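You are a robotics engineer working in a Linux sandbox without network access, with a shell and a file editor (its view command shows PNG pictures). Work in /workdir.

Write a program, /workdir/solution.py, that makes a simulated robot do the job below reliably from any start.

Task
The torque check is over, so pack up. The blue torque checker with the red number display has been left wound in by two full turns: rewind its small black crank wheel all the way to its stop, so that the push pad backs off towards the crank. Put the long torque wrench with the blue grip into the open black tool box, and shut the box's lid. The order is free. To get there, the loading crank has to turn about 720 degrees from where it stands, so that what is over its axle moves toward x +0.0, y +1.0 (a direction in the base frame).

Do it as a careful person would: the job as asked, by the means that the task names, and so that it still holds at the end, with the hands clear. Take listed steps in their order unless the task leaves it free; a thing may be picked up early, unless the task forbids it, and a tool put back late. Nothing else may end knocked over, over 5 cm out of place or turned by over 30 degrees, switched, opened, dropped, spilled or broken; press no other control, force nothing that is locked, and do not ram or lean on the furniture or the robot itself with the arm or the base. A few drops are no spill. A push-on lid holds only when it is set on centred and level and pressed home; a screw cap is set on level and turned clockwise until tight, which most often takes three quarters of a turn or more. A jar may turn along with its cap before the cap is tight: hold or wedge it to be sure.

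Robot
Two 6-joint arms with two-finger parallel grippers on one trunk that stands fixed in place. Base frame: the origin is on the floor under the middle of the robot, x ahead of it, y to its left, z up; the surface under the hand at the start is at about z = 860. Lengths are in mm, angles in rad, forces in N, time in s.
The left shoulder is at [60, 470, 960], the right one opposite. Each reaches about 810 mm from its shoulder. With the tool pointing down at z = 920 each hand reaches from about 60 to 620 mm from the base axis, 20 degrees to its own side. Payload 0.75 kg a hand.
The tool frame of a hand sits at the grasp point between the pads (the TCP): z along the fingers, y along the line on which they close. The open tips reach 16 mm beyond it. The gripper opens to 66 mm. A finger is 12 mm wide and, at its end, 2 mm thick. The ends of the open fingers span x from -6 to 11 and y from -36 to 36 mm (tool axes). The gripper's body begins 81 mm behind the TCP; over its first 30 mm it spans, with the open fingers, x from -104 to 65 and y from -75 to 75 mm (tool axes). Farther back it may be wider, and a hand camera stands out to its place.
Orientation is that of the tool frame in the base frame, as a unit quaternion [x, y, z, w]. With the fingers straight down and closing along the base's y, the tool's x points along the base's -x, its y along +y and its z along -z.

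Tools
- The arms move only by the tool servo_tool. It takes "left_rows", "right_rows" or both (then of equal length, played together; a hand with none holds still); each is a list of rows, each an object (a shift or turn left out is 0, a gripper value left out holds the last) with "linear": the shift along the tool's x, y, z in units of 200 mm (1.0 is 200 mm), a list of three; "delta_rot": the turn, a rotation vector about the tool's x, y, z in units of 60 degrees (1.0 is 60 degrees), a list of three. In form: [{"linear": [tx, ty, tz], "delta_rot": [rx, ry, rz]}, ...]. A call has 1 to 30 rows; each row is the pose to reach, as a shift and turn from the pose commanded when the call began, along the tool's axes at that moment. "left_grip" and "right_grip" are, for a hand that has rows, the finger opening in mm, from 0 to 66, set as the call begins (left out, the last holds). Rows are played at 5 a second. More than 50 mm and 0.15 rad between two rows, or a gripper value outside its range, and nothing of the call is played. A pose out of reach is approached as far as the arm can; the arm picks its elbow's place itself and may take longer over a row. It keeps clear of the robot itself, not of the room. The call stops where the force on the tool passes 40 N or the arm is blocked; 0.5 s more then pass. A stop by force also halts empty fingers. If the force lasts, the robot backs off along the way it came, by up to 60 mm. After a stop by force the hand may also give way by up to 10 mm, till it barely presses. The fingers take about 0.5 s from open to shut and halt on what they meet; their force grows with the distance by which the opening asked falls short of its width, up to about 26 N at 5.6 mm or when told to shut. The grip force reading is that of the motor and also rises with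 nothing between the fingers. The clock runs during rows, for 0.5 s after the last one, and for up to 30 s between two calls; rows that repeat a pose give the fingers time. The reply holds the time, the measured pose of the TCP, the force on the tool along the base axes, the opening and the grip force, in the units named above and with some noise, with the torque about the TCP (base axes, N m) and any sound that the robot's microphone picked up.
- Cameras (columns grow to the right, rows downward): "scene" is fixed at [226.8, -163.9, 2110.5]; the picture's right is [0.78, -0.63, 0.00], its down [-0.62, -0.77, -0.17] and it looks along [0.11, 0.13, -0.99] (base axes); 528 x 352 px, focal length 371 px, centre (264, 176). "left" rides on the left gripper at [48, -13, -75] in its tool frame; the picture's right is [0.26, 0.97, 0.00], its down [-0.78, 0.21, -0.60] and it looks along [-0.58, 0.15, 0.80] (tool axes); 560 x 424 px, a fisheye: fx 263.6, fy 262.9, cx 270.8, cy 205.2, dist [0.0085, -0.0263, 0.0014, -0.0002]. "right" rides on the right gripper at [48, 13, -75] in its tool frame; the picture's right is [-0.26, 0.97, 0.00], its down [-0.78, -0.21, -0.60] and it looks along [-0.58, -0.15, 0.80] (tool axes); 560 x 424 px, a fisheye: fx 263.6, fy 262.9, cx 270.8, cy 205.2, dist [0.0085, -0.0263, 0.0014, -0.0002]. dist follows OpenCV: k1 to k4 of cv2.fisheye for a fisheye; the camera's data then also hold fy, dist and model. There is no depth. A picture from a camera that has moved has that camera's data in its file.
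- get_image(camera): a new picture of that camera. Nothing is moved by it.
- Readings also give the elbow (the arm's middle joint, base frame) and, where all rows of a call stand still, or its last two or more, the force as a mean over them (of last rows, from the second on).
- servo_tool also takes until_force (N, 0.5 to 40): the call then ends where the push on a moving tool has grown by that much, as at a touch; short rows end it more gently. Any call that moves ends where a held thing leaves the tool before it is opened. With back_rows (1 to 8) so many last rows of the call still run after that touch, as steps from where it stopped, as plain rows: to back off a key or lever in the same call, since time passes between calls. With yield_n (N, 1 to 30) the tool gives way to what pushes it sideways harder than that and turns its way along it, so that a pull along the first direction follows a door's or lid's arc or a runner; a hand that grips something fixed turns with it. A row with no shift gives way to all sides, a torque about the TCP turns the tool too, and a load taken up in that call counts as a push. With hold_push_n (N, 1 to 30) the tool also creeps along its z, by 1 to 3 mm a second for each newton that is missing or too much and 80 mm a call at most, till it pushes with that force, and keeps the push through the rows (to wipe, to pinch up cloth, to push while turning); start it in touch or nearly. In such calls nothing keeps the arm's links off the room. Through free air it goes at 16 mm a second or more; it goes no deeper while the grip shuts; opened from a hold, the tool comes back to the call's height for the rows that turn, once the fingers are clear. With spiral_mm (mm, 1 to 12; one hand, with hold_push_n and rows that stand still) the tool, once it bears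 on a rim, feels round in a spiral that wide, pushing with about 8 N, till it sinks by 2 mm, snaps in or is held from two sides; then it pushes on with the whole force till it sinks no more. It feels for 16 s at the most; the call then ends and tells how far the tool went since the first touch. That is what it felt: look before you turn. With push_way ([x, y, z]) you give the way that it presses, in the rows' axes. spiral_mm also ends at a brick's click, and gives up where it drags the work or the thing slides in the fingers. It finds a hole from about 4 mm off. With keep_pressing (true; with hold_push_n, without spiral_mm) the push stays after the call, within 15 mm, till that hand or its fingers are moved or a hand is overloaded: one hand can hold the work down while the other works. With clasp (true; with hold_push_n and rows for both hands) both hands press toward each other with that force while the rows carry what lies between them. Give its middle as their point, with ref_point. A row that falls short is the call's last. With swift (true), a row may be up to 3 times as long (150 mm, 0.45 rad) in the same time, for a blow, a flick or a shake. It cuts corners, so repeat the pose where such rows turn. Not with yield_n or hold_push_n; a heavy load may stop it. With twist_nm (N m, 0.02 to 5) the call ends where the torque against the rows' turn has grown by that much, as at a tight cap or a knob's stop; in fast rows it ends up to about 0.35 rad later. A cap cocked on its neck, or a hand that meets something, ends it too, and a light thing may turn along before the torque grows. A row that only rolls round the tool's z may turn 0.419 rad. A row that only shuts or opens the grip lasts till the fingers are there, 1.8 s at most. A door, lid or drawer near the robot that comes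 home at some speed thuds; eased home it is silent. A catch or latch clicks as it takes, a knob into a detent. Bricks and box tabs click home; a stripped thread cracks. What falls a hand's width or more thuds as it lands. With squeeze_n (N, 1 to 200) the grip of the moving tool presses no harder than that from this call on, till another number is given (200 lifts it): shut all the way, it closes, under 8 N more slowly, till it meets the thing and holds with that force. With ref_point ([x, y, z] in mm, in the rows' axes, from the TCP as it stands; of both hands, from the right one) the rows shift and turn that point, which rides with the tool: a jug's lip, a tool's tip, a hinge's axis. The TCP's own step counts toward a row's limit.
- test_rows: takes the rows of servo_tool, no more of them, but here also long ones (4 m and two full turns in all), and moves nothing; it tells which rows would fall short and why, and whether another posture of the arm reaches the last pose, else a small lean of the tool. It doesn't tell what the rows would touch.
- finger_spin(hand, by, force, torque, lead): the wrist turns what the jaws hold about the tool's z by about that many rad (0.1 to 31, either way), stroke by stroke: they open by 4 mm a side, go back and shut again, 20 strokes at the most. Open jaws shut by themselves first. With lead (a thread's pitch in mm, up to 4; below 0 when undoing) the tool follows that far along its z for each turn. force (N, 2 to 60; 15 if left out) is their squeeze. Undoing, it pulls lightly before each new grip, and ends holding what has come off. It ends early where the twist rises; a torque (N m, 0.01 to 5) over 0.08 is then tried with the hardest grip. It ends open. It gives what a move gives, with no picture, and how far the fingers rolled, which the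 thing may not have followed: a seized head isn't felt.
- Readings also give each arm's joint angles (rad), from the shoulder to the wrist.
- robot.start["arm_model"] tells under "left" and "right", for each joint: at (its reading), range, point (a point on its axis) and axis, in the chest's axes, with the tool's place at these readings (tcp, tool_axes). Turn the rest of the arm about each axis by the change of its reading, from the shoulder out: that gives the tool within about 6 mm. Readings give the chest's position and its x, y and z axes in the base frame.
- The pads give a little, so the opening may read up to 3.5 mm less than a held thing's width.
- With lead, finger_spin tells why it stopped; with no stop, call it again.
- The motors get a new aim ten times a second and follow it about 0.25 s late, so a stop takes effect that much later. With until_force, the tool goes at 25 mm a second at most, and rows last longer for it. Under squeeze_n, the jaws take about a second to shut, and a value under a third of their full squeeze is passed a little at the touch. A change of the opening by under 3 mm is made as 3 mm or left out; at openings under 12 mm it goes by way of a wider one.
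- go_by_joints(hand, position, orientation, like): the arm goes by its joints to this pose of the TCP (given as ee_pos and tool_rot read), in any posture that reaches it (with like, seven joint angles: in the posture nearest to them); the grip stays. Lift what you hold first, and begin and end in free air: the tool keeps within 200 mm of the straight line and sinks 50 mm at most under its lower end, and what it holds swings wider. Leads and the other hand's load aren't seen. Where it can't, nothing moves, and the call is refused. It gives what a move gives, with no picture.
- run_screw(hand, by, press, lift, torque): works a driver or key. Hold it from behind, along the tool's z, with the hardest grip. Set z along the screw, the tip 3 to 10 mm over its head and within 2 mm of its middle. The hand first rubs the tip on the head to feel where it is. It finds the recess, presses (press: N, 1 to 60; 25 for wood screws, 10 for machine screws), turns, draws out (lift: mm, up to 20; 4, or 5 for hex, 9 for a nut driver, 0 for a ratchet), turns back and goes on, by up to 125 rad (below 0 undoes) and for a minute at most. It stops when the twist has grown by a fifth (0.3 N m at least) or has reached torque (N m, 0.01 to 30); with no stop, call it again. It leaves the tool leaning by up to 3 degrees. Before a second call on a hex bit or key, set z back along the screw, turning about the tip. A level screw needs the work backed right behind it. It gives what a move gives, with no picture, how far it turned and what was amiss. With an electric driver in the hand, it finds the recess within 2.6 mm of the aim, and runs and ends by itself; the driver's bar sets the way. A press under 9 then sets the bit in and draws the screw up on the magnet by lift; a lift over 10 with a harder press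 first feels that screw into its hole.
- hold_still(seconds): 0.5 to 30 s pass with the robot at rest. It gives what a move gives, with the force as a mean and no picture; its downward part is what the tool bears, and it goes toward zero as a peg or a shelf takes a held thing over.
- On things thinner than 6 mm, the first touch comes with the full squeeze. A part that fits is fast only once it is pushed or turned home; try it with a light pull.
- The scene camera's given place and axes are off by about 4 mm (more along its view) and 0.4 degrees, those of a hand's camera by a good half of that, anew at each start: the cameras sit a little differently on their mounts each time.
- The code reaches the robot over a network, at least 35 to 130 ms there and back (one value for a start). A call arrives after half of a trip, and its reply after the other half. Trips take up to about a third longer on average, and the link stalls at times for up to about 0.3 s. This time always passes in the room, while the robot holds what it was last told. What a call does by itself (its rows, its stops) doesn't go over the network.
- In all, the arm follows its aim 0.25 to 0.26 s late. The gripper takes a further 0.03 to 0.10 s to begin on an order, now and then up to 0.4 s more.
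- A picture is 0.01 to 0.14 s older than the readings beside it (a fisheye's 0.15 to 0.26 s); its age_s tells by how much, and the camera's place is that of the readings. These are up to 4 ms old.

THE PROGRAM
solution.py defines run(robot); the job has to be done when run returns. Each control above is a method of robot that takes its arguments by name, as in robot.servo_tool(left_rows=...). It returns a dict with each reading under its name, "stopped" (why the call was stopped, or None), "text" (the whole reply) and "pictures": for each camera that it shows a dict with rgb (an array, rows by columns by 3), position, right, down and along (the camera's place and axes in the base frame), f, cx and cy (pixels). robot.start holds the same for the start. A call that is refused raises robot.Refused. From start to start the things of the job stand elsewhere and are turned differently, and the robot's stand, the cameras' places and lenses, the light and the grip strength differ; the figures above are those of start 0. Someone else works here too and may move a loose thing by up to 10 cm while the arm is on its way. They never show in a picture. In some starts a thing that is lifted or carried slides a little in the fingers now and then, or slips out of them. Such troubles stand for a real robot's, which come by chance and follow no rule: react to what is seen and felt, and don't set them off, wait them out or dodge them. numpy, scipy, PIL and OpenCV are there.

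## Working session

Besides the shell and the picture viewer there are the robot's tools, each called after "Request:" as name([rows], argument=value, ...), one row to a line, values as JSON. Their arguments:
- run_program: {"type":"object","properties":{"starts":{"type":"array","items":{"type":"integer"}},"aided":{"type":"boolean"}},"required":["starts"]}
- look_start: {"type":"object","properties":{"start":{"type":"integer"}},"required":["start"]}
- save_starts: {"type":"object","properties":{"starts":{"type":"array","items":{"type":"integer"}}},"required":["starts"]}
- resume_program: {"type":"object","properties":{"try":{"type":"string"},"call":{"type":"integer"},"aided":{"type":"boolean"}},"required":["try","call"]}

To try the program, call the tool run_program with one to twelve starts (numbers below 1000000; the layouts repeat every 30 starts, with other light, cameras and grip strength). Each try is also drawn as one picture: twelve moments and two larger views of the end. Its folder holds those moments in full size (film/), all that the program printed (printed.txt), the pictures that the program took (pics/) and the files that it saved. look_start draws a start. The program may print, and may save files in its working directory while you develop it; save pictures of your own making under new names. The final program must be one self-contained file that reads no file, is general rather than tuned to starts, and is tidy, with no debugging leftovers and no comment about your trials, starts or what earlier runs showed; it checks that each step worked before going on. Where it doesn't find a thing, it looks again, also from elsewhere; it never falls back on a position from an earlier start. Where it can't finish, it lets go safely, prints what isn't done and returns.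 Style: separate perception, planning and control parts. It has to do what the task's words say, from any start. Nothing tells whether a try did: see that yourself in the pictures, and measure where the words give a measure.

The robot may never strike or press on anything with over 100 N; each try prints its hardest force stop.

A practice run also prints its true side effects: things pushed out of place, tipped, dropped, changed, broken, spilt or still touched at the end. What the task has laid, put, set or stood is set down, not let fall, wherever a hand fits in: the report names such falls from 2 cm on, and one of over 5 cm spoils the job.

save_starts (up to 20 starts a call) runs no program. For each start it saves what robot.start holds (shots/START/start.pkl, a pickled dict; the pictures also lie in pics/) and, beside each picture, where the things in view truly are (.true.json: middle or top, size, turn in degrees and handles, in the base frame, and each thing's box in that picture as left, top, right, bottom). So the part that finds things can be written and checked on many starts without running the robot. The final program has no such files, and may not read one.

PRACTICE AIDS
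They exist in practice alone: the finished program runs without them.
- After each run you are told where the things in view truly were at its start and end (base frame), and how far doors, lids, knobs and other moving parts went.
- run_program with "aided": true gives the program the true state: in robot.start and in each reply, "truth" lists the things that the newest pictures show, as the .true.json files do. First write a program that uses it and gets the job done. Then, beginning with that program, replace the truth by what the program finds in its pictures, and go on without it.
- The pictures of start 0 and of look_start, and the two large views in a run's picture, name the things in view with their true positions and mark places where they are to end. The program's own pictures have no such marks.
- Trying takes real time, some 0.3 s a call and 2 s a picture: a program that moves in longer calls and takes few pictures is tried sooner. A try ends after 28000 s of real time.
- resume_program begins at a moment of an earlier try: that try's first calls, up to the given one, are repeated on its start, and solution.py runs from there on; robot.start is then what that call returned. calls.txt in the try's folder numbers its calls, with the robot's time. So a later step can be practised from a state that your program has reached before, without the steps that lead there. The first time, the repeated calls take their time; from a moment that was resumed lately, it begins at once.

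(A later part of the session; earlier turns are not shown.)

```bash
cd /workdir; cat src/h_task.py
```

```text
class Workplace:
    """The two arms, and what the cameras have shown of the bench."""
    SPOTS = [(430, y, BENCH) for y in (-350, 350, 0)]

    def __init__(self, robot):
        self.robot = robot
        self.arms = {side: Arm(robot, side) for side in ("left", "right")}
        self.kins = {side: arm.kin for side, arm in self.arms.items()}
        self.scene = self.box = self.checker = self.wrench = None
        self.clutter = []

    @property
    def joints(self):
        return {side: arm.joints for side, arm in self.arms.items()}

    @property
    def clicks(self):
        return sum(arm.clicks for arm in self.arms.values())

    def view(self, camera):
        picture = self.robot.get_image(camera=camera)["pictures"][camera]
        if camera == "scene":
            parts = [arm_spheres(arm.kin, arm.joints, hand_spheres(arm.opening, tips=True)) for arm in self.arms.values()]
            return View(picture, np.vstack([np.column_stack(part) for part in parts]))
        arm = self.arms[camera]
        fingers = finger_spheres(arm.opening)
        return View(picture, np.column_stack([carry(arm.pose, fingers[:, :3]), fingers[:, 3]]))

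    def search(self, name, find, open_box=None):
        """Looks for a thing in the scene; failing that, with the hands elsewhere and with their cameras."""
        found = find(self.scene)
        for spot in ([open_box.pose[:3, 3]] if open_box else []) + self.SPOTS:
            if found is not None:
                break
            rating, side, pose = plan_lookout(self.kins, spot, self.obstacles(self.box, self.checker))
            if rating > 0:
                self.travel(self.arms[side], pose)
                view = self.view(side)
                if open_box:
                    align_view(view, self.arms[side].pose, open_box)
                found = find(view) or find(self.view("scene"))
                self.go_home(self.arms[side])
        if found is None:
            raise Trouble(f"the {name} is not to be seen")
        return found

    def survey(self, with_wrench=False):
        """Brings the hands out of the way and finds the things anew."""
        for arm in self.arms.values():
            self.go_home(arm)
        self.scene = self.view("scene")
        self.box = self.search("tool box", lambda view: find_box(view, self.box))
        self.checker = find_checker(self.scene, solids_of(self.box)) or self.checker
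        self.wrench = None
        if with_wrench:
            self.wrench = self.search("wrench", lambda view: find_wrench(view, self.box, solids_of(self.checker)),
                                      self.box if self.box.is_open else None)
        self.clutter = find_clutter(self.scene, solids_of(self.box, self.checker, self.wrench))

    def box_has_moved(self, view):
        """Tells whether the view shows the box elsewhere than it was known to be, and notes its new place."""
        seen = find_box(view, self.box)
        if seen is None or seen.is_open != self.box.is_open or not moved(self.box, seen):
            return False
        self.box = seen
        return True

    def obstacles(self, *things):
        """For each arm: the things, the other arm, the room and the clutter."""
        common = BENCH_SOLIDS + (self.checker.surroundings() if self.checker else []) + self.clutter + solids_of(*things)
        return {side: common + arm_solids(other.kin, other.joints)
                for side, other in zip(self.arms, reversed(self.arms.values()))}

    def travel(self, arm, goal):
        """Takes an arm to a goal around all that is known."""
        arm.travel(goal, self.obstacles(self.box, self.checker, self.wrench)[arm.side])

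    def go_home(self, arm):
        if np.linalg.norm(arm.short_of(arm.home)) > 20:
            self.travel(arm, arm.home)


def chosen(plan, what):
    """The arm's side and the details of a rated plan, if it is good enough."""
    rating, side, details = plan
    if rating < -32:
        raise Trouble(f"no hand has the room and reach to {what}")
    return side, details


class WrenchJob:
    """Takes the wrench from where it lies and lays it on the floor of the box."""
    undone = "the wrench is not laid in the box"
    SHAFT_READS, TIGHT, DROOPS = (12, 19.5), 6, rad(15)

    def __init__(self, place):
        self.place, self.taken_from = place, None
        self.in_box = self.unset = self.doubted = False
        self.droops = 0

    def is_done(self):
        place, self.in_box = self.place, False
        for arm in self.carriers():
            self.put_back(arm)
        place.survey(with_wrench=True)
        self.in_box = place.box.holds(place.wrench.ends()).all()
        return self.in_box and not self.unset

    def work(self):
        place = self.place
        if not place.box.is_open:
            raise Trouble("the lid of the box is not open")
        setting = place.kins, place.wrench, place.box, place.obstacles(place.box, place.checker)
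        picking = plan_pick(*setting)
        if picking[0] < self.TIGHT and not self.in_box:
            sliding = plan_sliding(*setting, free_slides(place.scene, place.wrench))
            if sliding[0] > picking[0] + 5:
                side, (grasp, shift) = chosen(sliding, "slide the wrench clear")
                return self.slide(place.arms[side], grasp, shift)
        side, grasp = chosen(picking, "move the wrench")
        arm, in_hand = place.arms[side], np.linalg.inv(grasp)
        self.take(arm, grasp)
        self.lift(arm, in_hand)
        return self.lay_in_box(arm, self.carry_over_box(arm, in_hand))

    def holding(self, arm):
        return self.SHAFT_READS[0] < arm.opening < self.SHAFT_READS[1]

    def check_hold(self, arm):
        if not self.holding(arm):
            raise Trouble("the wrench's shaft is not in the fingers")

    def check_still(self):
        """Makes sure that nobody has moved the wrench or the box. The arm may hide it, so it is doubted only once."""
        place = self.place
        view = place.view("scene")
        if place.box_has_moved(view):
            raise Trouble("the box has been moved")
        seen = find_wrench(view, place.box, solids_of(place.checker), place.wrench)
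        if moved(place.wrench, seen) if seen else not self.doubted:
            self.doubted = seen is None
            raise Trouble("the wrench is not where it was")

    def approach(self, arm, grasp):
        """Brings the open fingers over the wrench, and returns its pose as this arm's readings have it."""
        place, wrench = self.place, self.place.wrench
        arm.grip(PICK_OPENING)
        place.travel(arm, shifted(wrench.pose @ grasp, LOOK_HEIGHT * Z))
        self.check_still()
        arm.settle(shifted(wrench.pose @ grasp, CLOSE_LOOK_HEIGHT * Z), 15)
        self.check_still()
        wrench = sight_lying_wrench(place.view(arm.side), wrench, LIGHT if self.in_box else COOL) or wrench
        arm.settle(shifted(wrench.pose @ grasp, 45 * Z))
        return wrench.pose

    def come_down(self, arm, hold):
        """Lowers the fingers around the wrench to the ground that it lies on, and shuts them."""
        arm.grip(AROUND_OPENING)
        arm.move(shifted(hold, 22 * Z), 8)
        arm.touch_down(shifted(hold, 22 * Z), 40)
        self.pinch(arm)

    def pinch(self, arm):
        arm.grip(DROP_OPENING - 3)
        arm.touch_down(arm.pose, 16)
        arm.grip(0)

    def regrip(self, arm, hold):
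        arm.grip(AROUND_OPENING - 3)
        arm.move(shifted(hold, 3 * Z), 8)
        self.pinch(arm)

    def leave(self, arm):
        arm.grip(AROUND_OPENING)
        arm.move(shifted(arm.pose, 60 * Z), 12)

    def slide(self, arm, grasp, shift):
        lying = self.approach(arm, grasp)
        try:
            self.come_down(arm, lying @ grasp)
            if arm.opening < self.SHAFT_READS[0]:
                raise Trouble("the wrench is not in the fingers")
            arm.move(shifted(arm.pose, 3 * Z))
            arm.move(shifted(arm.pose, shift), 6)
        finally:
            self.leave(arm)

    def take(self, arm, grasp):
        """Takes the wrench's shaft where it balances, which is measured from the start of its grip."""
        lying, way = self.approach(arm, grasp), way_to_grip(grasp)
        try:
            self.come_down(arm, lying @ grasp)
            self.check_hold(arm)
            first, along = arm.pose, lying[:3, 0]
            self.regrip(arm, shifted(first, (self.feel_for_grip(arm, along, way) - way) * along))
            self.check_hold(arm)
        except Trouble:
            self.leave(arm)
            raise

    def feel_for_grip(self, arm, along, aim):
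        """How far along the shaft the fingers begin to shut on the thick grip, which is expected at `aim`."""
        first, thin, thick = arm.pose, -np.inf, np.inf
        for _ in range(6):
            self.regrip(arm, shifted(first, aim * along))
            if arm.opening > self.SHAFT_READS[1]:
                thick = -arm.short_of(first) @ along
            else:
                self.check_hold(arm)
                thin = -arm.short_of(first) @ along
            aim = thick - 12 if np.isinf(thin) else thin + 12 if np.isinf(thick) else (thin + thick) / 2
            if thick - thin < 10:
                return aim
        raise Trouble("the wrench's grip is not to be felt")

    def lift(self, arm, in_hand):
        """Lifts the wrench and looks whether it stays level. If not, a new hold is tried, but only twice."""
        self.place.wrench, self.taken_from, self.unset = None, arm.pose, True
        arm.load = wrench_spheres(in_hand)
        arm.move(shifted(self.taken_from, LOOK_HEIGHT * Z), 12)
        self.check_hold(arm)
        droop = held_wrench_droop(self.place.view(arm.side), Wrench(arm.pose @ unrolled(in_hand)))
        if abs(droop) > self.DROOPS:
            arm.load = wrench_spheres(unrolled(in_hand) @ frame(rotation=turn(Y, droop)))
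            self.droops += 1
            if self.droops <= 2:
                raise Trouble("the wrench droops in the fingers")

    def carry_over_box(self, arm, in_hand):
        """Brings the wrench to the start of its way down into the box, and returns that way."""
        place, sighted = self.place, False
        for _ in range(5):
            solids = place.obstacles(place.box, place.checker)[arm.side]
            rating, path = plan_placing(arm.kin, place.box, in_hand, solids, arm.joints)
            chosen((rating, arm.side, path), "lay the wrench in the box")
            place.travel(arm, path[0])
            self.check_hold(arm)
            view = place.view("scene")
            if place.box_has_moved(view):
                continue
            slide = held_wrench_slide(view, Wrench(arm.pose @ in_hand), place.box.solids())
            if abs(slide) < (9 if sighted else 4):
                return path
            in_hand, sighted = shifted(in_hand, slide * in_hand[:3, 0]), True
        raise Trouble("the wrench can't be lined up with the box")

    def lay_in_box(self, arm, path):
        way = pose_way(path[:-1], 12, 0.04)
        try:
            arm.follow(way[1:])
            arm.settle(way[-1])
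            self.set_down(arm, way[-1], 44, DROP_OPENING)
        finally:
            arm.back_out(way)

    def set_down(self, arm, start, reach, opening):
        arm.touch_down(start, reach)
        self.check_hold(arm)
        arm.grip(opening)
        self.unset = False

    def carriers(self):
        """The arms that hold the wrench; one that it has slipped from is marked as empty."""
        for arm in self.place.arms.values():
            if not self.holding(arm):
                arm.load = NO_LOAD
        return [arm for arm in self.place.arms.values() if len(arm.load)]

    def put_back(self, arm):
        """Sets the held wrench down where it was taken from."""
        over, near = (shifted(self.taken_from, height * Z) for height in (LOOK_HEIGHT, 20))
        self.place.travel(arm, over)
        arm.move(near, 8)
        self.set_down(arm, near, 32, AROUND_OPENING)
        arm.move(over, 12)

    def give_up(self):
        """Sets a wrench that is still held down on whatever lies below."""
        for arm in self.carriers():
            with reporting(self.place.robot):
                self.set_down(arm, arm.pose, arm.pose[2, 3] - BENCH, AROUND_OPENING)
                self.leave(arm)


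class LidJob:
    """Tips the lid forward and presses it into its catch."""
    undone = "the lid of the box is not shut and latched"

    def __init__(self, place):
        self.place, self.clicks_before = place, place.clicks

    def is_done(self):
        self.place.survey()
        return not self.place.box.is_open and self.place.clicks > self.clicks_before

    def work(self):
        if self.place.box.is_open:
            self.tip()
        else:
            self.press()

    def reach_for(self, planner, what):
        """Plans a stroke on the lid and brings the shut fingers to its start."""
        place = self.place
        side, path = chosen(planner(place.kins, place.joints, place.box, place.obstacles(place.checker)), what)
        arm = place.arms[side]
        arm.grip(0)
        place.travel(arm, path[0])
        if place.box_has_moved(place.view("scene")):
            raise Trouble("the box has been moved")
        return arm, path

    def tip(self):
        place = self.place
        arm, path = self.reach_for(plan_tipping, "tip the lid")
        way = pose_way(path, 10)
        try:
            arm.follow(way[1:])
        except Trouble:
            arm.back_out(way)
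            raise
        place.box = find_box(place.view("scene"), place.box) or replace(place.box, lid=Box.ON_CATCH)

    def press(self):
        arm, (over, on) = self.reach_for(plan_pressing, "press the lid")
        clicks = arm.clicks
        arm.move(shifted(on, 18 * Z), 8)
        for depth in range(-12, 53, 4):
            if not arm.attempt([shifted(on, -depth * Z)]) or arm.clicks > clicks:
                break
        arm.move(over, 12)


class CrankJob:
    """Turns the crank stroke by stroke, with a look after each, until it goes no farther."""
    undone = "the crank is not wound back to its stop"
    WOUND_IN, STALLED = rad(720), rad(8)
    OPENING, SQUEEZE, WHEEL_READS = 36, 20, (8, 18)

    def __init__(self, place):
        self.place, self.at_stop = place, False
        self.first_angle, self.angle = None, 0.0

    def is_done(self):
        self.place.survey()
        return self.at_stop

    def work(self):
        place = self.place
        if place.checker is None:
            place.checker = place.search("torque checker", lambda view: find_checker(view, solids_of(place.box)))
        side, (lean, roll) = chosen(plan_cranking(place.kins, place.checker, place.obstacles(place.box)), "turn the crank")
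        arm, lookout = place.arms[side], crank_lookout(place.checker, lean)
        checker = self.sight(arm, lookout)
        while self.angle - self.first_angle < 1.6 * self.WOUND_IN:
            before = self.angle
            resisted = not self.stroke(arm, *crank_stroke(checker, lean, roll, self.angle))
            checker = self.sight(arm, lookout)
            if self.angle - before < self.STALLED:
                self.at_stop = resisted and self.angle - self.first_angle > 0.96 * self.WOUND_IN
                if self.at_stop:
                    return
                raise Trouble("the crank did not follow the hand")
        raise Trouble("the crank turns on without a stop")

    def sight(self, arm, lookout):
        """Notes how the crank stands, and returns the checker's place as this arm's readings have it."""
        place = self.place
        arm.grip(66)
        place.travel(arm, lookout)
        seen = sight_crank(place.view(arm.side), arm.pose, place.checker, solids_of(place.box))
        if seen is None:
            raise Trouble("the hand's camera does not show the crank")
        checker, angle = seen
        self.angle += wrap(angle - self.angle)
        if self.first_angle is None:
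            self.first_angle = self.angle
        return checker

    def stroke(self, arm, pinch, path):
        """Takes the crank along a path. Returns False if it resisted on the way."""
        back = -70 * path[0, :3, 2]
        arm.grip(self.OPENING if pinch else 0)
        self.place.travel(arm, shifted(path[0], back))
        try:
            arm.settle(path[0], 10)
            if pinch:
                arm.grip(0, self.SQUEEZE)
                if not self.WHEEL_READS[0] < arm.opening < self.WHEEL_READS[1]:
                    raise Trouble("the crank's wheel is not in the fingers")
            return arm.drive(path)
        finally:
            arm.relax()
            if pinch:
                arm.grip(self.OPENING)
            arm.move(shifted(arm.pose, back), 12)


@contextmanager
def reporting(robot):
    """Prints what goes wrong, and lets the program go on."""
    try:
        yield
    except (Trouble, robot.Refused) as trouble:
        print(f"Trouble: {trouble}")


def carry_out(job, tries):
    """Works at a job until it checks out as done."""
    for tries_left in range(tries, -1, -1):
        with reporting(job.place.robot):
            if job.is_done():
                return True
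            if tries_left:
                job.work()
    return False


def run(robot):
    place, undone = Workplace(robot), []
    wrench = WrenchJob(place)
    if not carry_out(wrench, 12):
        wrench.give_up()
        undone.append(wrench.undone)
    if not (wrench.in_box and carry_out(LidJob(place), 7)):
        undone.append(LidJob.undone)
    if not carry_out(CrankJob(place), 8):
        undone.append(CrankJob.undone)
    print("Not done: " + "; ".join(undone) if undone else "All done.")
```

```bash
cd /workdir; cat src/a_geometry.py src/b_things.py; cat src/d_planning.py
```

```text
"""Packs up a torque checking bench: wrench into the tool box, lid shut, crank wound back.

Lengths are in mm and angles in rad, in the robot's base frame. Poses are 4x4 matrices.
"""
from contextlib import contextmanager
from dataclasses import dataclass, replace

import cv2
import numpy as np
from scipy.spatial.transform import Rotation

rad = np.radians
X, Y, Z = np.eye(3)


class Trouble(Exception):
    """A step did not work."""


# ======================================================================================
# Geometry
# ======================================================================================

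def unit(v):
    v = np.asarray(v, float)
    return v / np.maximum(np.linalg.norm(v, axis=-1, keepdims=True), 1e-9)


def wrap(angle):
    return (angle + np.pi) % (2 * np.pi) - np.pi


def frame(position=(0, 0, 0), rotation=np.eye(3)):
    """Pose(s) from position(s) and rotation matrix(es)."""
    position, rotation = np.asarray(position, float), np.asarray(rotation, float)
    pose = np.zeros(np.broadcast_shapes(position.shape[:-1], rotation.shape[:-2]) + (4, 4))
    pose[..., :3, :3], pose[..., :3, 3], pose[..., 3, 3] = rotation, position, 1
    return pose


def spin(vector):
    """Rotation matrix(es) of rotation vector(s)."""
    vector = np.asarray(vector, float)
    return Rotation.from_rotvec(vector.reshape(-1, 3)).as_matrix().reshape(vector.shape + (3,))


def turn(axis, angle):
    """Rotation matrix(es) about one axis."""
    return spin(np.multiply.outer(angle, axis))


def rotation_vector(rotation):
    return Rotation.from_matrix(rotation).as_rotvec()


def carry(pose, points):
    """Points (..., n, 3) given in the frame(s) `pose`, in the parent frame."""
    return points @ np.swapaxes(pose[..., :3, :3], -1, -2) + pose[..., None, :3, 3]


def shifted(pose, offset):
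    return frame(pose[..., :3, 3] + offset, pose[..., :3, :3])


def flat_pose(x, y, z, yaw):
    return frame(np.stack(np.broadcast_arrays(x, y, z), -1), turn(Z, yaw))


def heading(pose):
    return np.arctan2(pose[..., 1, 0], pose[..., 0, 0])


def pose_line(start, end, step, step_turn=0.08):
    """Evenly spaced poses after `start`, up to and including `end`."""
    shift = end[:3, 3] - start[:3, 3]
    swing = rotation_vector(end[:3, :3] @ start[:3, :3].T)
    count = int(max(1, np.ceil(np.linalg.norm(shift) / step), np.ceil(np.linalg.norm(swing) / step_turn)))
    part = np.arange(1, count + 1)[:, None] / count
    return frame(start[:3, 3] + part * shift, spin(part * swing) @ start[:3, :3])


def pose_way(corners, step, step_turn=0.08):
    """Closely spaced poses through the corners, from the first to the last."""
    legs = [pose_line(start, end, step, step_turn) for start, end in zip(corners, corners[1:])]
    return np.concatenate([corners[:1], *legs])


def lattice(*axes):
    """All combinations of the values on the axes, one per row."""
    return np.stack(np.meshgrid(*axes, indexing="ij"), -1).reshape(-1, len(axes))


POINTING_DOWN = np.column_stack([-X, Y, -Z])
# ======================================================================================
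# The things of the job: their shapes and where they stand
# ======================================================================================

BENCH = 860.0


def blocks(pose, *extents):
    """Solid blocks given by their (x0, x1, y0, y1, z0, z1) in a frame, as (pose, half size) pairs."""
    spans = np.array(extents, float).reshape(-1, 3, 2)
    return [(pose @ frame(span.mean(1)), (span[:, 1] - span[:, 0]) / 2) for span in spans]


@dataclass(frozen=True)
class Box:
    """The tool box. Its frame lies on the bench under its middle, y pointing at the hinge.

    The lid's frame lies on the hinge; the shut lid reaches out along -y and rises along z.
    """
    pose: np.ndarray
    lid: float

    HALF_LENGTH, HALF_WIDTH, RIM, FLOOR = 198.0, 102.0, 123.0, 4.0
    FLOOR_HALF_LENGTH, FLOOR_HALF_WIDTH = 188.5, 92.5
    HINGE = np.array([0.0, 106.0, 124.0])
    LID_FRONT, LID_TOP = -209.0, 52.0
    WIDE_OPEN, FALLS_FROM, ON_CATCH = rad([105, 70, 2.2])
    BODY_SOLIDS = 5

    @property
    def is_open(self):
        return self.lid > self.ON_CATCH

    def lid_pose(self, angle=None):
        return self.pose @ frame(self.HINGE, turn(-X, self.lid if angle is None else angle))

    def solids(self):
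        a, b, h, front, top = self.HALF_LENGTH, self.HALF_WIDTH, self.RIM, self.LID_FRONT, self.LID_TOP
        body = blocks(self.pose, (-a - 3, a + 3, -b - 5, -b + 3, 0, h), (-a - 3, a + 3, b - 3, b + 3, 0, h),
                      (-a - 3, -a + 3, -b, b, 0, h), (a - 3, a + 3, -b, b, 0, h), (-a, a, -b, b, 0, self.FLOOR))
        lid = blocks(self.lid_pose(), (-a, a, front, 0, top - 4, top), (-a, a, front - 4, front + 3, -6, top - 6),
                     (-a - 3, -a + 3, front, 0, 0, top), (a - 3, a + 3, front, 0, 0, top),
                     (-a, a, -6, 0, 0, top), (-80, 80, -122, -92, top, top + 35))
        return body + lid

    def holds(self, points):
        """Tells for each point whether it lies within the walls."""
        return (np.abs(carry(np.linalg.inv(self.pose), points)[..., :2]) < (self.HALF_LENGTH, self.HALF_WIDTH)).all(-1)


@dataclass(frozen=True)
class Wrench:
    """The torque wrench. Its frame lies in its middle, x pointing at the blue grip."""
    pose: np.ndarray

    HALF_LENGTH, RADIUS, SHAFT_RADIUS, GRIP_FROM, HEAD_TO = 166.0, 13.0, 8.0, 57.0, -138.0
    BALANCE = 3.0

    def ends(self):
        return carry(self.pose, np.outer([-1, 1], X) * self.HALF_LENGTH)

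    def solids(self):
        a, r = self.HALF_LENGTH, self.RADIUS
        return blocks(self.pose, (-a, a, -r, r, -r, r))


@dataclass(frozen=True)
class Checker:
    """The torque checker. Its frame lies on the crank's axle, x pointing along it into the checker.

    The crank's angle counts from the peg being on top, in the sense that winds the pad back.
    """
    pose: np.ndarray

    THROW, PEG_RADIUS, PEG_SPAN = 35.0, 8.0, (-68.0, -16.0)
    WHEEL_RADIUS, WHEEL_SPAN = 43.4, (-16.0, -5.3)
    PLATE = (39.0, 234.0, -116.0, 375.0, -53.0, -16.7)
    BEARING = (49.0, 77.5, -24.7, 24.7, -16.7, 13.0)
    ANVIL = (126.0, 149.4, -24.7, 24.7, -16.7, 13.0)
    DISPLAY = (175.0, 240.0, 55.0, 285.0, -25.0, 95.0)
    RAILS, RAIL_RADIUS = ((83.4, -6.0), (129.6, -6.0)), 3.1
    AXLE_HEIGHT = 55.0

    @classmethod
    def peg(cls, angle, x):
        """Point(s) on the peg's axis, in the checker's frame."""
        return np.stack(np.broadcast_arrays(x, cls.THROW * np.sin(angle), cls.THROW * np.cos(angle)), -1)

    def solids(self, with_crank=True):
        r = self.WHEEL_RADIUS
        crank = [(self.PEG_SPAN[0], 55, -r, r, -r, r)] if with_crank else []
        return blocks(self.pose, self.PLATE, (49, 160, -45, 345, -25, 25), self.DISPLAY, *crank)

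    def surroundings(self):
        """The walls and cabinets behind and beside it."""
        return blocks(self.pose, (275, 2000, -2000, 2000, -500, 2000), (-2000, 2000, 520, 2000, -500, 2000))


BENCH_SOLIDS = blocks(np.eye(4), (-2000, 2000, -2000, 2000, 0, BENCH))


def solids_of(*things):
    """The solids of those things whose place is known."""
    return [solid for thing in things if thing is not None for solid in thing.solids()]


def moved(before, after):
    """Tells whether two sightings of a thing differ by more than the cameras' errors."""
    return (np.linalg.norm(after.pose[:3, 3] - before.pose[:3, 3]) > 10
            or abs(wrap(heading(after.pose) - heading(before.pose))) > rad(4))
# ======================================================================================
# Planning
# ======================================================================================

class Kinematics:
    """An arm's six joints: waist, shoulder, elbow, forearm roll, wrist bend, tool roll.

    Only postures with the elbow up and a positive wrist bend are used, so a pose has one solution.
    """
    TOOL = np.column_stack([-Z, Y, X])
    LEAST_BEND = 0.2

    def __init__(self, model, chest):
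        shoulder, elbow, wrist = (np.array(model["point"][i]) for i in (1, 3, 5))
        self.shoulder = shoulder + chest
        self.upper, self.fore = np.linalg.norm(elbow - shoulder), np.linalg.norm(wrist - elbow)
        self.hand = np.linalg.norm(model["tcp"] - wrist)
        self.crook = np.arctan2((elbow - shoulder)[0], (elbow - shoulder)[2]) - model["at"][1]
        self.low, self.high = np.array(model["range"])[[0, 1, 3, 4, 5, 6]].T
        self.low[4] = self.LEAST_BEND

    def links(self, q):
        """Elbow position(s) and tool pose(s) for joint angles (..., 6)."""
        waist = turn(Z, q[..., 0])
        elbow = self.shoulder + (waist @ turn(Y, q[..., 1] + self.crook))[..., 2] * self.upper
        forearm = waist @ turn(Y, q[..., 1] + q[..., 2] - np.pi / 2)
        hand = forearm @ turn(X, q[..., 3]) @ turn(Y, q[..., 4]) @ turn(X, q[..., 5])
        return elbow, frame(elbow + forearm[..., 0] * self.fore + hand[..., 0] * self.hand, hand @ self.TOOL)

    def pose(self, q):
        return self.links(q)[1]

    def joints(self, pose):
        """Joint angles for tool pose(s); the arm is stretched out towards what it cannot reach."""
        wrist = pose[..., :3, 3] - pose[..., :3, 2] * self.hand - self.shoulder
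        out, up = np.hypot(wrist[..., 0], wrist[..., 1]), wrist[..., 2]
        span = np.hypot(out, up)
        waist = np.arctan2(wrist[..., 1], wrist[..., 0])
        spread = (self.upper ** 2 + span ** 2 - self.fore ** 2) / (2 * self.upper * span)
        lean = np.arctan2(out, up) - np.arccos(np.clip(spread, -1, 1))
        dip = -np.arctan2(up - self.upper * np.cos(lean), out - self.upper * np.sin(lean))
        m = np.swapaxes(turn(Z, waist) @ turn(Y, dip), -1, -2) @ pose[..., :3, :3] @ self.TOOL.T
        return np.stack([waist, lean - self.crook, dip - lean + self.crook + np.pi / 2,
                         np.arctan2(m[..., 1, 0], -m[..., 2, 0]), np.arccos(np.clip(m[..., 0, 0], -1, 1)),
                         np.arctan2(m[..., 0, 1], m[..., 0, 2])], -1)

    def elbow_bend(self, q):
        return q[..., 2] - self.crook

    def slack(self, q):
        """How far the joints are from their limits, and the elbow from being straight."""
        to_limits = np.minimum(q - self.low, self.high - q).min(-1)
        return np.minimum(to_limits, 0.5 * (self.elbow_bend(q) - 0.35))


TIP = 16.0
CAMERA_PLACE, CAMERA_GAZE = np.array([48.0, 0, -75]), unit([-0.58, 0, 0.8])
BODY_SPHERES = np.array(
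    [(x, y, -92, 15) for x in (-8, 10) for y in np.linspace(-61, 61, 6)]
    + [(x, y, z, r) for x, z, r in ((53, -86, 14), (-72, -122, 20), (-96, -116, 20)) for y in (-11, 11)]
    + [(-45, 0, -128, 14), (-5, 0, -120, 28), (0, 0, -157, 35), (0, 0, -197, 38)])


def finger_spheres(opening):
    """Spheres (x, y, z, radius) that cover the fingers, in the tool frame, from the tips back."""
    finger = (3, 2, 12, 4), (5, 4, 5, 5), (7, 7, -3, 7), (11, 12, -20, 9), (15, 16, -38, 12), (17, 18, -58, 12)
    return np.array([(i * x, j * (opening / 2 + y), z, r) for x, y, z, r in finger for i in (-1, 1) for j in (-1, 1)])


def hand_spheres(opening, tips):
    fingers = finger_spheres(opening)
    return np.vstack([fingers if tips else fingers[-8:], BODY_SPHERES])


def wrench_spheres(in_hand):
    """Spheres that cover a wrench whose pose in the tool frame is `in_hand`, also if it tips in the fingers."""
    points = carry(frame(rotation=turn(Y, rad([-16, 0, 16]))) @ in_hand, np.outer(np.linspace(-152, 152, 11), X))
    return np.insert(points.reshape(-1, 3), 3, 16.0, 1)


def arm_spheres(kin, q, hand):
    """Centres (..., n, 3) and radii of the spheres that cover an arm with its hand."""
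    elbow, tool = kin.links(q)
    wrist = tool[..., :3, 3] - tool[..., :3, 2] * kin.hand
    fore, upper = np.linspace(0.13, 1, 8)[:, None], np.linspace(0.15, 0.6, 4)[:, None]
    centres = [carry(tool, hand[:, :3]), wrist[..., None, :] * (1 - fore) + elbow[..., None, :] * fore,
               elbow[..., None, :] * (1 - upper) + kin.shoulder * upper]
    return np.concatenate(centres, -2), np.concatenate([hand[:, 3], [36, 34, 30, 26, 26, 26, 32, 42], [38] * 4])


def arm_solids(kin, q):
    """A resting arm as an obstacle for the other one."""
    elbow, tool = kin.links(q)
    wrist = tool[:3, 3] - tool[:3, 2] * kin.hand
    solids = blocks(tool, (-115, 65, -75, 75, -235, -75), (-30, 30, -62, 62, -75, TIP))
    for start, end in ((kin.shoulder - 100 * Z, kin.shoulder), (kin.shoulder, elbow), (elbow, wrist)):
        along = Rotation.align_vectors([end - start], [X])[0].as_matrix()
        solids += blocks(frame(start, along), (-35, np.linalg.norm(end - start) + 35, -38, 38, -38, 38))
    return solids


def clearance(kin, q, hand, solids):
    """Least distance between the arm at joint angles (..., 6) and the solids."""
    centres, radii = arm_spheres(kin, q, hand)
    flat = centres.reshape(-1, 3).astype(np.float32)
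    least = np.full(len(flat), np.inf, np.float32)
    for pose, half in solids:
        pose = pose.astype(np.float32)
        beyond = np.maximum(np.abs((flat - pose[:3, 3]) @ pose[:3, :3]) - half.astype(np.float32), 0)
        least = np.minimum(least, np.einsum("ij,ij->i", beyond, beyond))
    return (np.sqrt(least).reshape(centres.shape[:-1]) - radii).min(-1)


def room(kin, poses, hand, solids):
    """Rates paths (n, k, 4, 4) by their least clearance, less a charge near the joints' limits.

    `solids` holds one list of obstacles for each of the k steps. Paths that can't be followed get -inf.
    """
    q = kin.joints(poses)
    slack = kin.slack(q).min(-1)
    usable = (slack > 0.03) & (np.abs(np.diff(q, axis=1)).max((1, 2), initial=0) < 1.0)
    rating = np.full(len(poses), -np.inf)
    if usable.any():
        gaps = np.min([clearance(kin, q[usable, k], hand, around) for k, around in enumerate(solids)], 0)
        rating[usable] = np.minimum(gaps, 28) - 80 * np.maximum(0.22 - slack[usable], 0)
    return rating


SWAY = np.array([1, 1, 1, 0.5, 0.5, 0.4])


def joint_line(start, end, step=0.05):
    return np.linspace(start, end, 2 + int((np.abs(end - start) * SWAY).max() / step))[1:]


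def plan_route(kin, start, goal, hand, solids):
    """Joint angles along a way through free air, found by growing random trees from both ends."""
    rng = np.random.default_rng(0)
    ends = np.array([start, goal])
    end_gaps = clearance(kin, ends, hand, solids)
    least_slack = min(0.12, kin.slack(ends).min() - 0.01)

    def free(q, wanted):
        needed = np.minimum(wanted, (end_gaps - 3 + 60 * (np.abs(q[:, None] - ends) * SWAY).max(-1)).min(-1))
        return (clearance(kin, q, hand, solids) >= needed) & (kin.slack(q) >= least_slack)

    def grow(tree, target, wanted):
        """Extends a tree (a list of ways from its root) towards the target and returns the new way."""
        way = tree[np.argmin(np.linalg.norm((np.array([way[-1] for way in tree]) - target) * SWAY, axis=1))]
        line = joint_line(way[-1], target)
        for q in line[np.cumprod(free(line, wanted)) > 0]:
            way = way + [q]
            tree.append(way)
        return way

    def straightened(way, wanted):
        route, here = [], 0
        while here < len(way) - 1:
            there = next((k for k in range(len(way) - 1, here + 1, -1)
                          if free(joint_line(way[here], way[k]), wanted).all()), here + 1)
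            route += list(joint_line(way[here], way[there]))
            here = there
        return route

    for wanted in (35, 22, 10):
        between = kin.pose(start + rng.uniform(-0.1, 1.1, (600, 1)) * (goal - start))
        spread = np.linspace(0.3, 1.3, 600)[:, None]
        targets = kin.joints(frame(between[:, :3, 3] + spread * rng.normal((-30, 0, 40), (110, 110, 70), (600, 3)),
                                   spin(spread * rng.normal(0, (0.2, 0.2, 0.6), (600, 3))) @ between[:, :3, :3]))
        trees = [[start]], [[goal]]
        for k, target in enumerate([goal, *targets[free(targets, wanted)]]):
            one = grow(trees[k % 2], target, wanted)
            other = grow(trees[1 - k % 2], one[-1], wanted)
            if np.allclose(one[-1], other[-1]):
                way = (one + other[::-1])[::1 if k % 2 == 0 else -1]
                back = straightened([start, *straightened(way, wanted)][::-1], wanted)
                return np.array([goal, *back][-2::-1])
    raise Trouble("there is no free way for the arm")


def hand_attitudes(tilts):
    """Rotations of a hand that is tilted from pointing down, to all sides and rolled all ways, and their tilts."""
    tilt, bearing, roll = lattice(rad(tilts), rad(np.arange(0, 360, 20)), rad(np.arange(0, 360, 45))).T
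    return turn(Z, bearing) @ turn(Y, tilt) @ turn(Z, roll - bearing) @ POINTING_DOWN, tilt


def plan_lookout(kins, spot, solids):
    """The rating, arm and tool pose from which a hand's camera looks down at a spot most steeply."""
    rotations, tilt = hand_attitudes(np.arange(0, 76, 15))
    gazes = rotations @ CAMERA_GAZE
    poses, plans = frame(spot - 370 * gazes - rotations @ CAMERA_PLACE, rotations), []
    for side, kin in kins.items():
        rating = room(kin, poses[:, None], hand_spheres(66, tips=True), [solids[side]]) - 60 * (1 + gazes[:, 2]) - 3 * tilt
        plans.append((rating.max(), side, poses[np.argmax(rating)]))
    return max(plans, key=lambda plan: plan[0])
```

```bash
cd /workdir; cat src/e_plan_jobs.py; cat dev/dbg.py; cat dev/x_fr.py; cat lg.py
```

```text
# ---- the wrench ----------------------------------------------------------------------

PICK_OPENING, AROUND_OPENING, DROP_OPENING = 50.0, 40.0, 30.0
LOOK_HEIGHT, CLOSE_LOOK_HEIGHT, OVER_RIM = 110.0, 55.0, 45.0


def wrench_grasp(flip, pitch, roll, along=Wrench.BALANCE):
    """Tool pose(s) in the frame of a lying wrench, the fingers across it."""
    rotation = turn(X, roll) @ turn(Y, pitch) @ turn(Z, flip) @ POINTING_DOWN
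    return frame(np.multiply.outer(along, X) - rotation[..., 2] * (TIP - 12), rotation)


def way_to_grip(grasp):
    """How far the fingers of a grasp at the balance point can go along the shaft before they meet the grip."""
    finger_width = np.interp(-np.arcsin(grasp[..., 0, 2]), rad([-50, -12, 16, 50]), (17, 11, 15.5, 29))
    return Wrench.GRIP_FROM - Wrench.BALANCE - finger_width


def awkwardness(pitch, roll):
    return 9 * np.abs(pitch) + 12 * np.abs(roll) + 12 * roll ** 2


def rising(poses, heights):
    """Paths (n, k, 4, 4) that go straight up from the poses."""
    return shifted(poses[:, None], np.outer(heights, Z))


def grasp_room(kin, paths, solids):
    """Rates paths of a hand that reaches down to the ground, which only its fingertips may come near."""
    standing, steps = [(pose, half) for pose, half in solids if pose[2, 3] + half[2] > BENCH + 10], paths.shape[1]
    return np.minimum(room(kin, paths, hand_spheres(PICK_OPENING, tips=False), [solids] * steps),
                      room(kin, paths, finger_spheres(AROUND_OPENING), [standing] * steps) + 5)


def unrolled(in_hand):
    """The held wrench's pose in the tool frame, rolled about its shaft so that the hand is above it."""
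    shaft = unit(in_hand[:3, 0] * (1, 0, 1))
    upright = np.column_stack([shaft, Y, np.cross(shaft, Y)])
    return frame(in_hand[:3, 3], upright if upright[2, 2] < 0 else upright * (1, -1, -1))


def plan_placing(kin, box, in_hand, solids, start):
    """The rating and the tool's path of the best way to lower a held wrench to the box's floor.

    It comes in tipped and levels out inside, which leaves more room at its ends and shortens the reach.
    """
    end, nearer, across, roll, tip = lattice((0, np.pi), (0, 10, 20), (-24, -12, 0, 12, 24), rad([-12, -6, 0, 6, 12]),
                                             rad([-30, -22, -14, 14, 22, 30])).T
    rest, half = box.FLOOR + Wrench.RADIUS, Wrench.HALF_LENGTH
    low_end_inset, low_end_height, part = np.array([(22, box.RIM + OVER_RIM, 1), (22, box.RIM - 25, 1), (8, rest + 45, 0.8),
                                                    (0, rest + 30, 0.3), (0, rest + 25, 0), (0, rest, 0)]).T
    tips = np.outer(tip, part)
    along = np.sign(tip)[:, None] * (nearer[:, None] + half - low_end_inset - half * np.cos(tips))
    middles = np.broadcast_arrays(along, across[:, None], low_end_height + half * np.abs(np.sin(tips)))
    attitudes = turn(Y, tips) @ (turn(Z, end) @ turn(X, roll))[:, None]
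    paths = box.pose @ frame(np.stack(middles, -1), attitudes) @ np.linalg.inv(unrolled(in_hand))
    rating = room(kin, paths, hand_spheres(DROP_OPENING, tips=False), [solids] * len(part))
    rating -= 0.025 * nearer ** 2 + 0.05 * np.abs(across) + 8 * np.abs(roll) + 10 * (np.abs(tip) - rad(14))
    rating -= 0.7 * np.abs(kin.joints(paths[:, 0]) - start)[:, 3:].sum(-1)
    return rating.max(), paths[np.argmax(rating)]


def rated_grasps(kin, wrench, solids):
    """The arm's grasps of a lying wrench, each as (rating, tool pose in the wrench's frame, joints when lifted)."""
    rolls = rad(np.arange(-40, 41, 5))
    for flip, pitch in lattice((0, np.pi), rad([-50, -45, *range(-40, 41, 8), 45, 50])):
        grasps = wrench_grasp(flip, pitch, rolls)
        feeling = shifted(grasps, np.outer(way_to_grip(grasps), X))
        paths = wrench.pose @ np.concatenate([feeling[:, None], rising(grasps, (0, 40, LOOK_HEIGHT))], 1)
        rating = grasp_room(kin, paths, solids) - awkwardness(pitch, rolls)
        best = np.argmax(rating)
        if rating[best] > -18:
            lifted = kin.joints(paths[best, -1])
            yield rating[best] - 0.7 * abs(lifted[5]) - 0.5 * flip, grasps[best], lifted


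def plan_pick(kins, wrench, box, solids):
    """The rating, arm and grasp that best suit taking the wrench from where it lies to the box."""
    plans = [(-np.inf, None, None)]
    for side, kin in kins.items():
        for picking, grasp, lifted in rated_grasps(kin, wrench, solids[side]):
            placing, _ = plan_placing(kin, box, np.linalg.inv(grasp), solids[side], lifted)
            plans.append((0.6 * min(picking, placing) + 0.2 * (picking + placing), side, grasp))
    return max(plans, key=lambda plan: plan[0])


def plan_sliding(kins, wrench, box, solids, shifts):
    """The rating, arm, and grasp and shift that best slide the wrench out of a tight spot, to be picked up there."""
    along, flip, pitch, roll = lattice((-120, -80, -40, 0, 40, 90, 140), (0, np.pi), rad(np.arange(-40, 41, 20)),
                                       rad(np.arange(-36, 37, 9))).T
    grasps, plans = wrench_grasp(flip, pitch, roll, along), [(-np.inf, None, None)]
    for shift in shifts:
        later = plan_pick(kins, Wrench(shifted(wrench.pose, shift)), box, solids)[0]
        holds = wrench.pose @ grasps
        paths = np.concatenate([rising(holds, (LOOK_HEIGHT, 40, 0)), rising(shifted(holds, shift), (0, 60))], 1)
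        for side, kin in kins.items():
            sliding = grasp_room(kin, paths, solids[side]) - awkwardness(pitch, roll) - 0.03 * np.abs(along)
            rating = 0.6 * min(sliding.max(), later) + 0.2 * (sliding.max() + later)
            plans.append((rating, side, (grasps[np.argmax(sliding)], shift)))
    return max(plans, key=lambda plan: plan[0])


# ---- the lid -------------------------------------------------------------------------

LID_GAP, LID_TIPPED = 30.0, rad(48)


def resting_on_lid(spots, rotations):
    """Tool poses in the lid's frame at which the shut fingers, turned as given, bear on its top at the spots."""
    poses = frame(spots - TIP * rotations[..., 2], rotations)
    fingers = finger_spheres(0)
    x, y, z = np.moveaxis(carry(poses, fingers[:, :3]), -1, 0)
    beside = np.maximum(np.maximum(Box.LID_FRONT - y, np.abs(x) - Box.HALF_LENGTH), 0)
    below = np.where(beside < fingers[:, 3], np.sqrt(np.abs(fingers[:, 3] ** 2 - beside ** 2)) - z, -np.inf)
    return shifted(poses, (Box.LID_TOP + below.max(-1))[..., None] * Z)


def lid_stroke(box, spot, rotations, angles):
    """Paths that start clear of the lid and bear on a spot of its top at each angle; the hand keeps its attitude."""
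    lids = box.lid_pose(angles)
    holds = resting_on_lid(spot, np.swapaxes(lids[:, :3, :3], 1, 2) @ rotations[:, None])
    return np.concatenate([lids[0] @ shifted(holds[:, :1], LID_GAP * Z), lids @ holds], 1)


def plan_tipping(kins, joints, box, solids):
    """The rating, arm and path that best tip the lid forward from behind, till its weight takes it down."""
    angles = np.linspace(box.lid, min(box.lid - 0.2, LID_TIPPED), 6)
    rotations, tilt = hand_attitudes(np.arange(0, 121, 15))
    swept = [replace(box, lid=angle).solids()[Box.BODY_SOLIDS:] for angle in np.linspace(0, angles[-1], 5)]
    plans = []
    for side, kin in kins.items():
        around = [solids[side] + replace(box, lid=angle).solids() + (sum(swept, []) if angle < Box.FALLS_FROM else [])
                  for angle in (box.lid, *angles)]
        for along, radius in lattice((-160, -110, 0, 110, 160), (150, 170)):
            paths = lid_stroke(box, np.array([along, -radius, 0]), rotations, angles)
            rating = room(kin, paths, BODY_SPHERES, around) - 3 * tilt - 0.025 * abs(along)
            rating -= 0.7 * np.abs(kin.joints(paths[:, 0]) - joints[side])[:, 3:].sum(-1)
            rating -= 0.06 * np.linalg.norm(np.diff(paths[:, 1:, :3, 3], axis=1), axis=-1).sum(-1)
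            plans.append((rating.max(), side, paths[np.argmax(rating)]))
    return max(plans, key=lambda plan: plan[0])


def plan_pressing(kins, joints, box, solids):
    """The rating, arm and path (over the lid, then on it) that best press the lid's front into its catch."""
    rotations, tilt = hand_attitudes(np.arange(0, 61, 10))
    shut, plans = replace(box, lid=0.0), []
    for side, kin in kins.items():
        for along in (-130, -65, 0, 65, 130):
            paths = lid_stroke(shut, np.array([along, Box.LID_FRONT + 30, 0]), rotations, np.zeros(1))
            paths[:, 0, 2, 3] += -Box.LID_FRONT * np.sin(box.lid)
            rating = room(kin, paths, BODY_SPHERES, [solids[side] + shut.solids()] * 2) - 14 * tilt - 0.03 * abs(along)
            rating -= 0.7 * np.abs(kin.joints(paths[:, 0]) - joints[side])[:, 3:].sum(-1)
            plans.append((rating.max(), side, paths[np.argmax(rating)]))
    return max(plans, key=lambda plan: plan[0])


# ---- the crank -----------------------------------------------------------------------

def crank_lookout(checker, lean):
    """The tool pose from which the hand's camera sees the wheel's face with the peg."""
    attitude = turn(X, -lean) @ turn(Y, rad(-10)) @ POINTING_DOWN
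    return checker.pose @ frame(Checker.peg(0, -43) - 90 * attitude[:, 2] * (0, 1, 1), attitude)


def crank_stroke(checker, lean, roll, peg):
    """Whether to pinch, and the tool's path, for the next part of a turn. The hand leans about the axle.

    The fingers push the peg while it is on their side of the wheel. Otherwise they pinch the wheel's rim.
    """
    peg = wrap(peg - lean + rad(155)) - rad(155)
    pinch = peg < rad(-50)
    if pinch:
        first, last, tips, tilt = max(rad(-60), peg + rad(65)), rad(60), (np.mean(Checker.WHEEL_SPAN), 0, -9), 0
    else:
        first, last, tips, tilt = peg - rad(20), rad(58), (-45, -17, -16), rad(-10)
    attitude = turn(Y, tilt) @ turn(Z, roll) @ POINTING_DOWN
    places = Checker.peg(np.arange(first, last, rad(2)), 0) + tips - TIP * attitude[:, 2]
    return pinch, checker.pose @ frame(rotation=turn(X, -lean)) @ frame(places, attitude)


def plan_cranking(kins, checker, solids):
    """The rating, arm, and lean and roll of its hand, that leave the most room for the strokes."""
    plans, hand = [], hand_spheres(20, tips=True)
    for lean, roll in lattice(rad(np.arange(0, 56, 5)), rad([90, -90])):
        strokes = [crank_stroke(checker, lean, roll, lean + peg)[1][::8] for peg in rad([-45, 180])]
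        poses = np.concatenate([*strokes, [crank_lookout(checker, lean)]])[:, None]
        for side, kin in kins.items():
            rating = room(kin, poses, hand, [solids[side] + checker.solids(with_crank=False)]).min()
            plans.append((rating - 20 * abs(lean - rad(30)) + np.sign(roll), side, (lean, roll)))
    return max(plans, key=lambda plan: plan[0])


# ---------------- development logging (not part of the final program) ----------------
import sys, traceback
np.set_printoptions(precision=1,suppress=True,linewidth=250)
_LOG=open('log.txt','w')
_print=print
def log(*a): _print(*a,file=_LOG,flush=True)
KNOWN={}; NCALL=[0]
def _note(rep):
    t=rep.get('truth')
    if t:
        if isinstance(t,dict): t=t.get('things',t)
        KNOWN.update({x['name']:x for x in t})
def _state(arm):
    if not KNOWN: return ''
    w=KNOWN.get('torque wrench'); b=KNOWN.get('tool box'); l=KNOWN.get('tool box lid'); c=KNOWN.get('loading crank')
    s=''
    if w: s+=' W%s %.0f/%.0f p%.0f'%([int(v) for v in w['centre']],w['yaw'],w['tilt'],np.degrees(np.arcsin(np.clip((w['foot_top_z'][1]-w['foot_top_z'][0]-27)/332,0,1))))
    if b: s+=' B%s %.0f L%.1f'%([int(v) for v in b['centre'][:2]],b['yaw'],l['now'] if l else -1)
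    if c and arm.side=='left' and np.linalg.norm(arm.pose[:3,3]-c['pivot'])<150: s=' C%.1f peg%s'%(720-c['now'],carry(np.linalg.inv(arm.pose),np.array(c['handles'],float))[0])
    return s
_p=Arm._play
def _play(self,commands,**o):
    r=_p(self,commands,**o); _note(self.reading); R=self.reading
    st=[f.name for f in traceback.extract_stack()[:-1] if f.name not in('run','_run','_run_module_as_main','is_done','carry_out','work','attempt','_attempt','follow','<module>','_run_code','_run_module_code','run_path','main')][-3:]
    ex=[l for l in R['text'].split('\n') if not l.startswith(('left','right','chest','time_s','stops so far'))]
    log('%.0f'%R['time_s'],self.side[0],'>'.join(st),len(commands),self.pose[:3,3],'o%.1f'%self.opening,'F',np.array(R[self.side+'_force']).round().astype(int),'e%.2f'%self.kin.elbow_bend(self.joints),_state(self),*[e[:90] for e in ex])
    return r
Arm._play=_play
import pickle
_LAGS=open('lags.pkl','wb'); _at=Arm.attempt
def _attempt(self,poses,*a,**k):
    q0=self.joints; r=_at(self,poses,*a,**k)
    st=[f.name for f in traceback.extract_stack()[:-1]][-5:]
    pickle.dump((self.side,st,r,q0,self.kin.joints(np.array(poses)),self.kin.joints(self.commanded),self.joints,self.sense.copy(),self.opening,self.pose,np.array(self.reading[self.side+'_force'])),_LAGS); _LAGS.flush()
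    return r
Arm.attempt=_attempt
_LAST=[None]
_bf=best_fit
def best_fit(*a):
    f=_bf(*a); _LAST.append(f); return f
def _wrap(name):
    fn=globals()[name]
    def g(*a,**k):
        if name=='plan_pick' and traceback.extract_stack()[-2].name=='plan_sliding': return fn(*a,**k)
        del _LAST[:]; r=fn(*a,**k); fits=['w%.0f q%.2f %s'%(f.weight,f.quality,'' if f.values is None or name.startswith('find') else np.array2string(f.values,precision=2)) for f in _LAST]
        d=r
        if isinstance(r,(Box,Wrench,Checker)): d='%s %.1f %s'%(r.pose[:3,3],np.degrees(heading(r.pose)),'lid %.0f'%np.degrees(r.lid) if isinstance(r,Box) else '')
        elif name=='sight_crank' and r: d='%s a%.0f true %s'%(r[0].pose[:3,3],np.degrees(r[1]),KNOWN.get('loading crank',{}).get('pivot'))
        elif name=='held_wrench_droop': d='%.0f'%np.degrees(r)
        elif name=='plan_cranking': d='%.0f %s %s'%(r[0],r[1],np.degrees(r[2]))
        elif name in('plan_pick',) and r[1]: d='%.0f %s z%s x%s'%(r[0],r[1],np.array2string(r[2][:3,2],precision=2),r[2][:3,0])
        elif name=='plan_sliding': d='%.0f %s'%(r[0],r[1] and (r[1],r[2][0][:3,3],r[2][0][:3,2],r[2][1]))
        elif name.startswith('plan') and r[1]: d='%.0f %s %s z%s'%(r[0],r[1],r[2][[0,-1],:3,3].round().tolist(),r[2][0,:3,2])
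        log('  #',name,d,*fits); return r
    globals()[name]=g
for _n in 'find_box find_checker find_wrench sight_crank sight_lying_wrench held_wrench_slide held_wrench_droop plan_pick plan_sliding plan_tipping plan_pressing plan_cranking'.split(): _wrap(_n)
def print(*a): _print(*a); log('!!',*a)
_run=run
def run(robot):
    _note(robot.start); _run(robot)
def run(robot):
    arm=Arm(robot,'right'); kin=arm.kin
    arm.bias=np.array([0,-0.012,0,0,0,0.])
    P=shifted(arm.pose,25*Z); R=P[:3,:3]
    def rad_dir(P):
        w=P[:3,3]-P[:3,2]*kin.hand-kin.shoulder; return unit(w)
    d=rad_dir(P); P=shifted(P,-14*d)
    q0=kin.joints(P); print('bend',kin.elbow_bend(q0), 'inner', kin.elbow_bend(kin.joints(shifted(P,-30*d))))
    def go(goal,js):
        n=0
        for _ in range(6):
            qs=joint_line(arm.joints,kin.joints(goal),js)
            ok=arm.attempt(kin.pose(qs)); R=arm.reading
            print(' js %.3f'%js,len(qs),'ok' if ok else R['stopped'][:17],'e%.2f'%kin.elbow_bend(arm.joints),arm.short_of(goal).round(),np.round(R['right_force']),'t%.0f'%R['time_s'])
            if ok: break
    go(shifted(P,-30*d),0.01)
    for js in (0.005,0.01,0.02,0.035,0.05):
        print('out'); go(shifted(P,8*d),js)
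        print('in'); go(shifted(P,-30*d),js)
import sys,glob,re
# usage: lg.py RUN [pattern] : compact log; consecutive lines of one step are merged
def show(d,pat=None,full=False):
    L=open(d+'/log.txt').read().split('\n'); out=[]; prev=None; n=0
    for l in L:
        l=l.replace('_run_module_as_main>','').replace('>settle>move','>settle').replace('settle>move','settle'); l=re.sub(r' +',' ',l).replace('[ ','[').replace('. ',' ').replace(' ]',']')
        w=l.split(' ')
        key=w[2] if len(w)>3 and w[0].isdigit() else None
        note=key and re.search('heard|stopped|left the',l)
        if key and key==prev and not full and not note and not last_note: n+=1; out[-1]=l+' x%d'%n
        else: n=1; out.append(l)
        prev=key; last_note=note
    for l in out:
        if not pat or re.search(pat,l): print(l[:210])
if __name__=='__main__':
    full='-f' in sys.argv; a=[x for x in sys.argv if x!='-f']
    for d in sorted(glob.glob('/workdir/runs/%s_*'%a[1])): print('==',d[14:]); show(d,a[2] if len(a)>2 else None,full)
```

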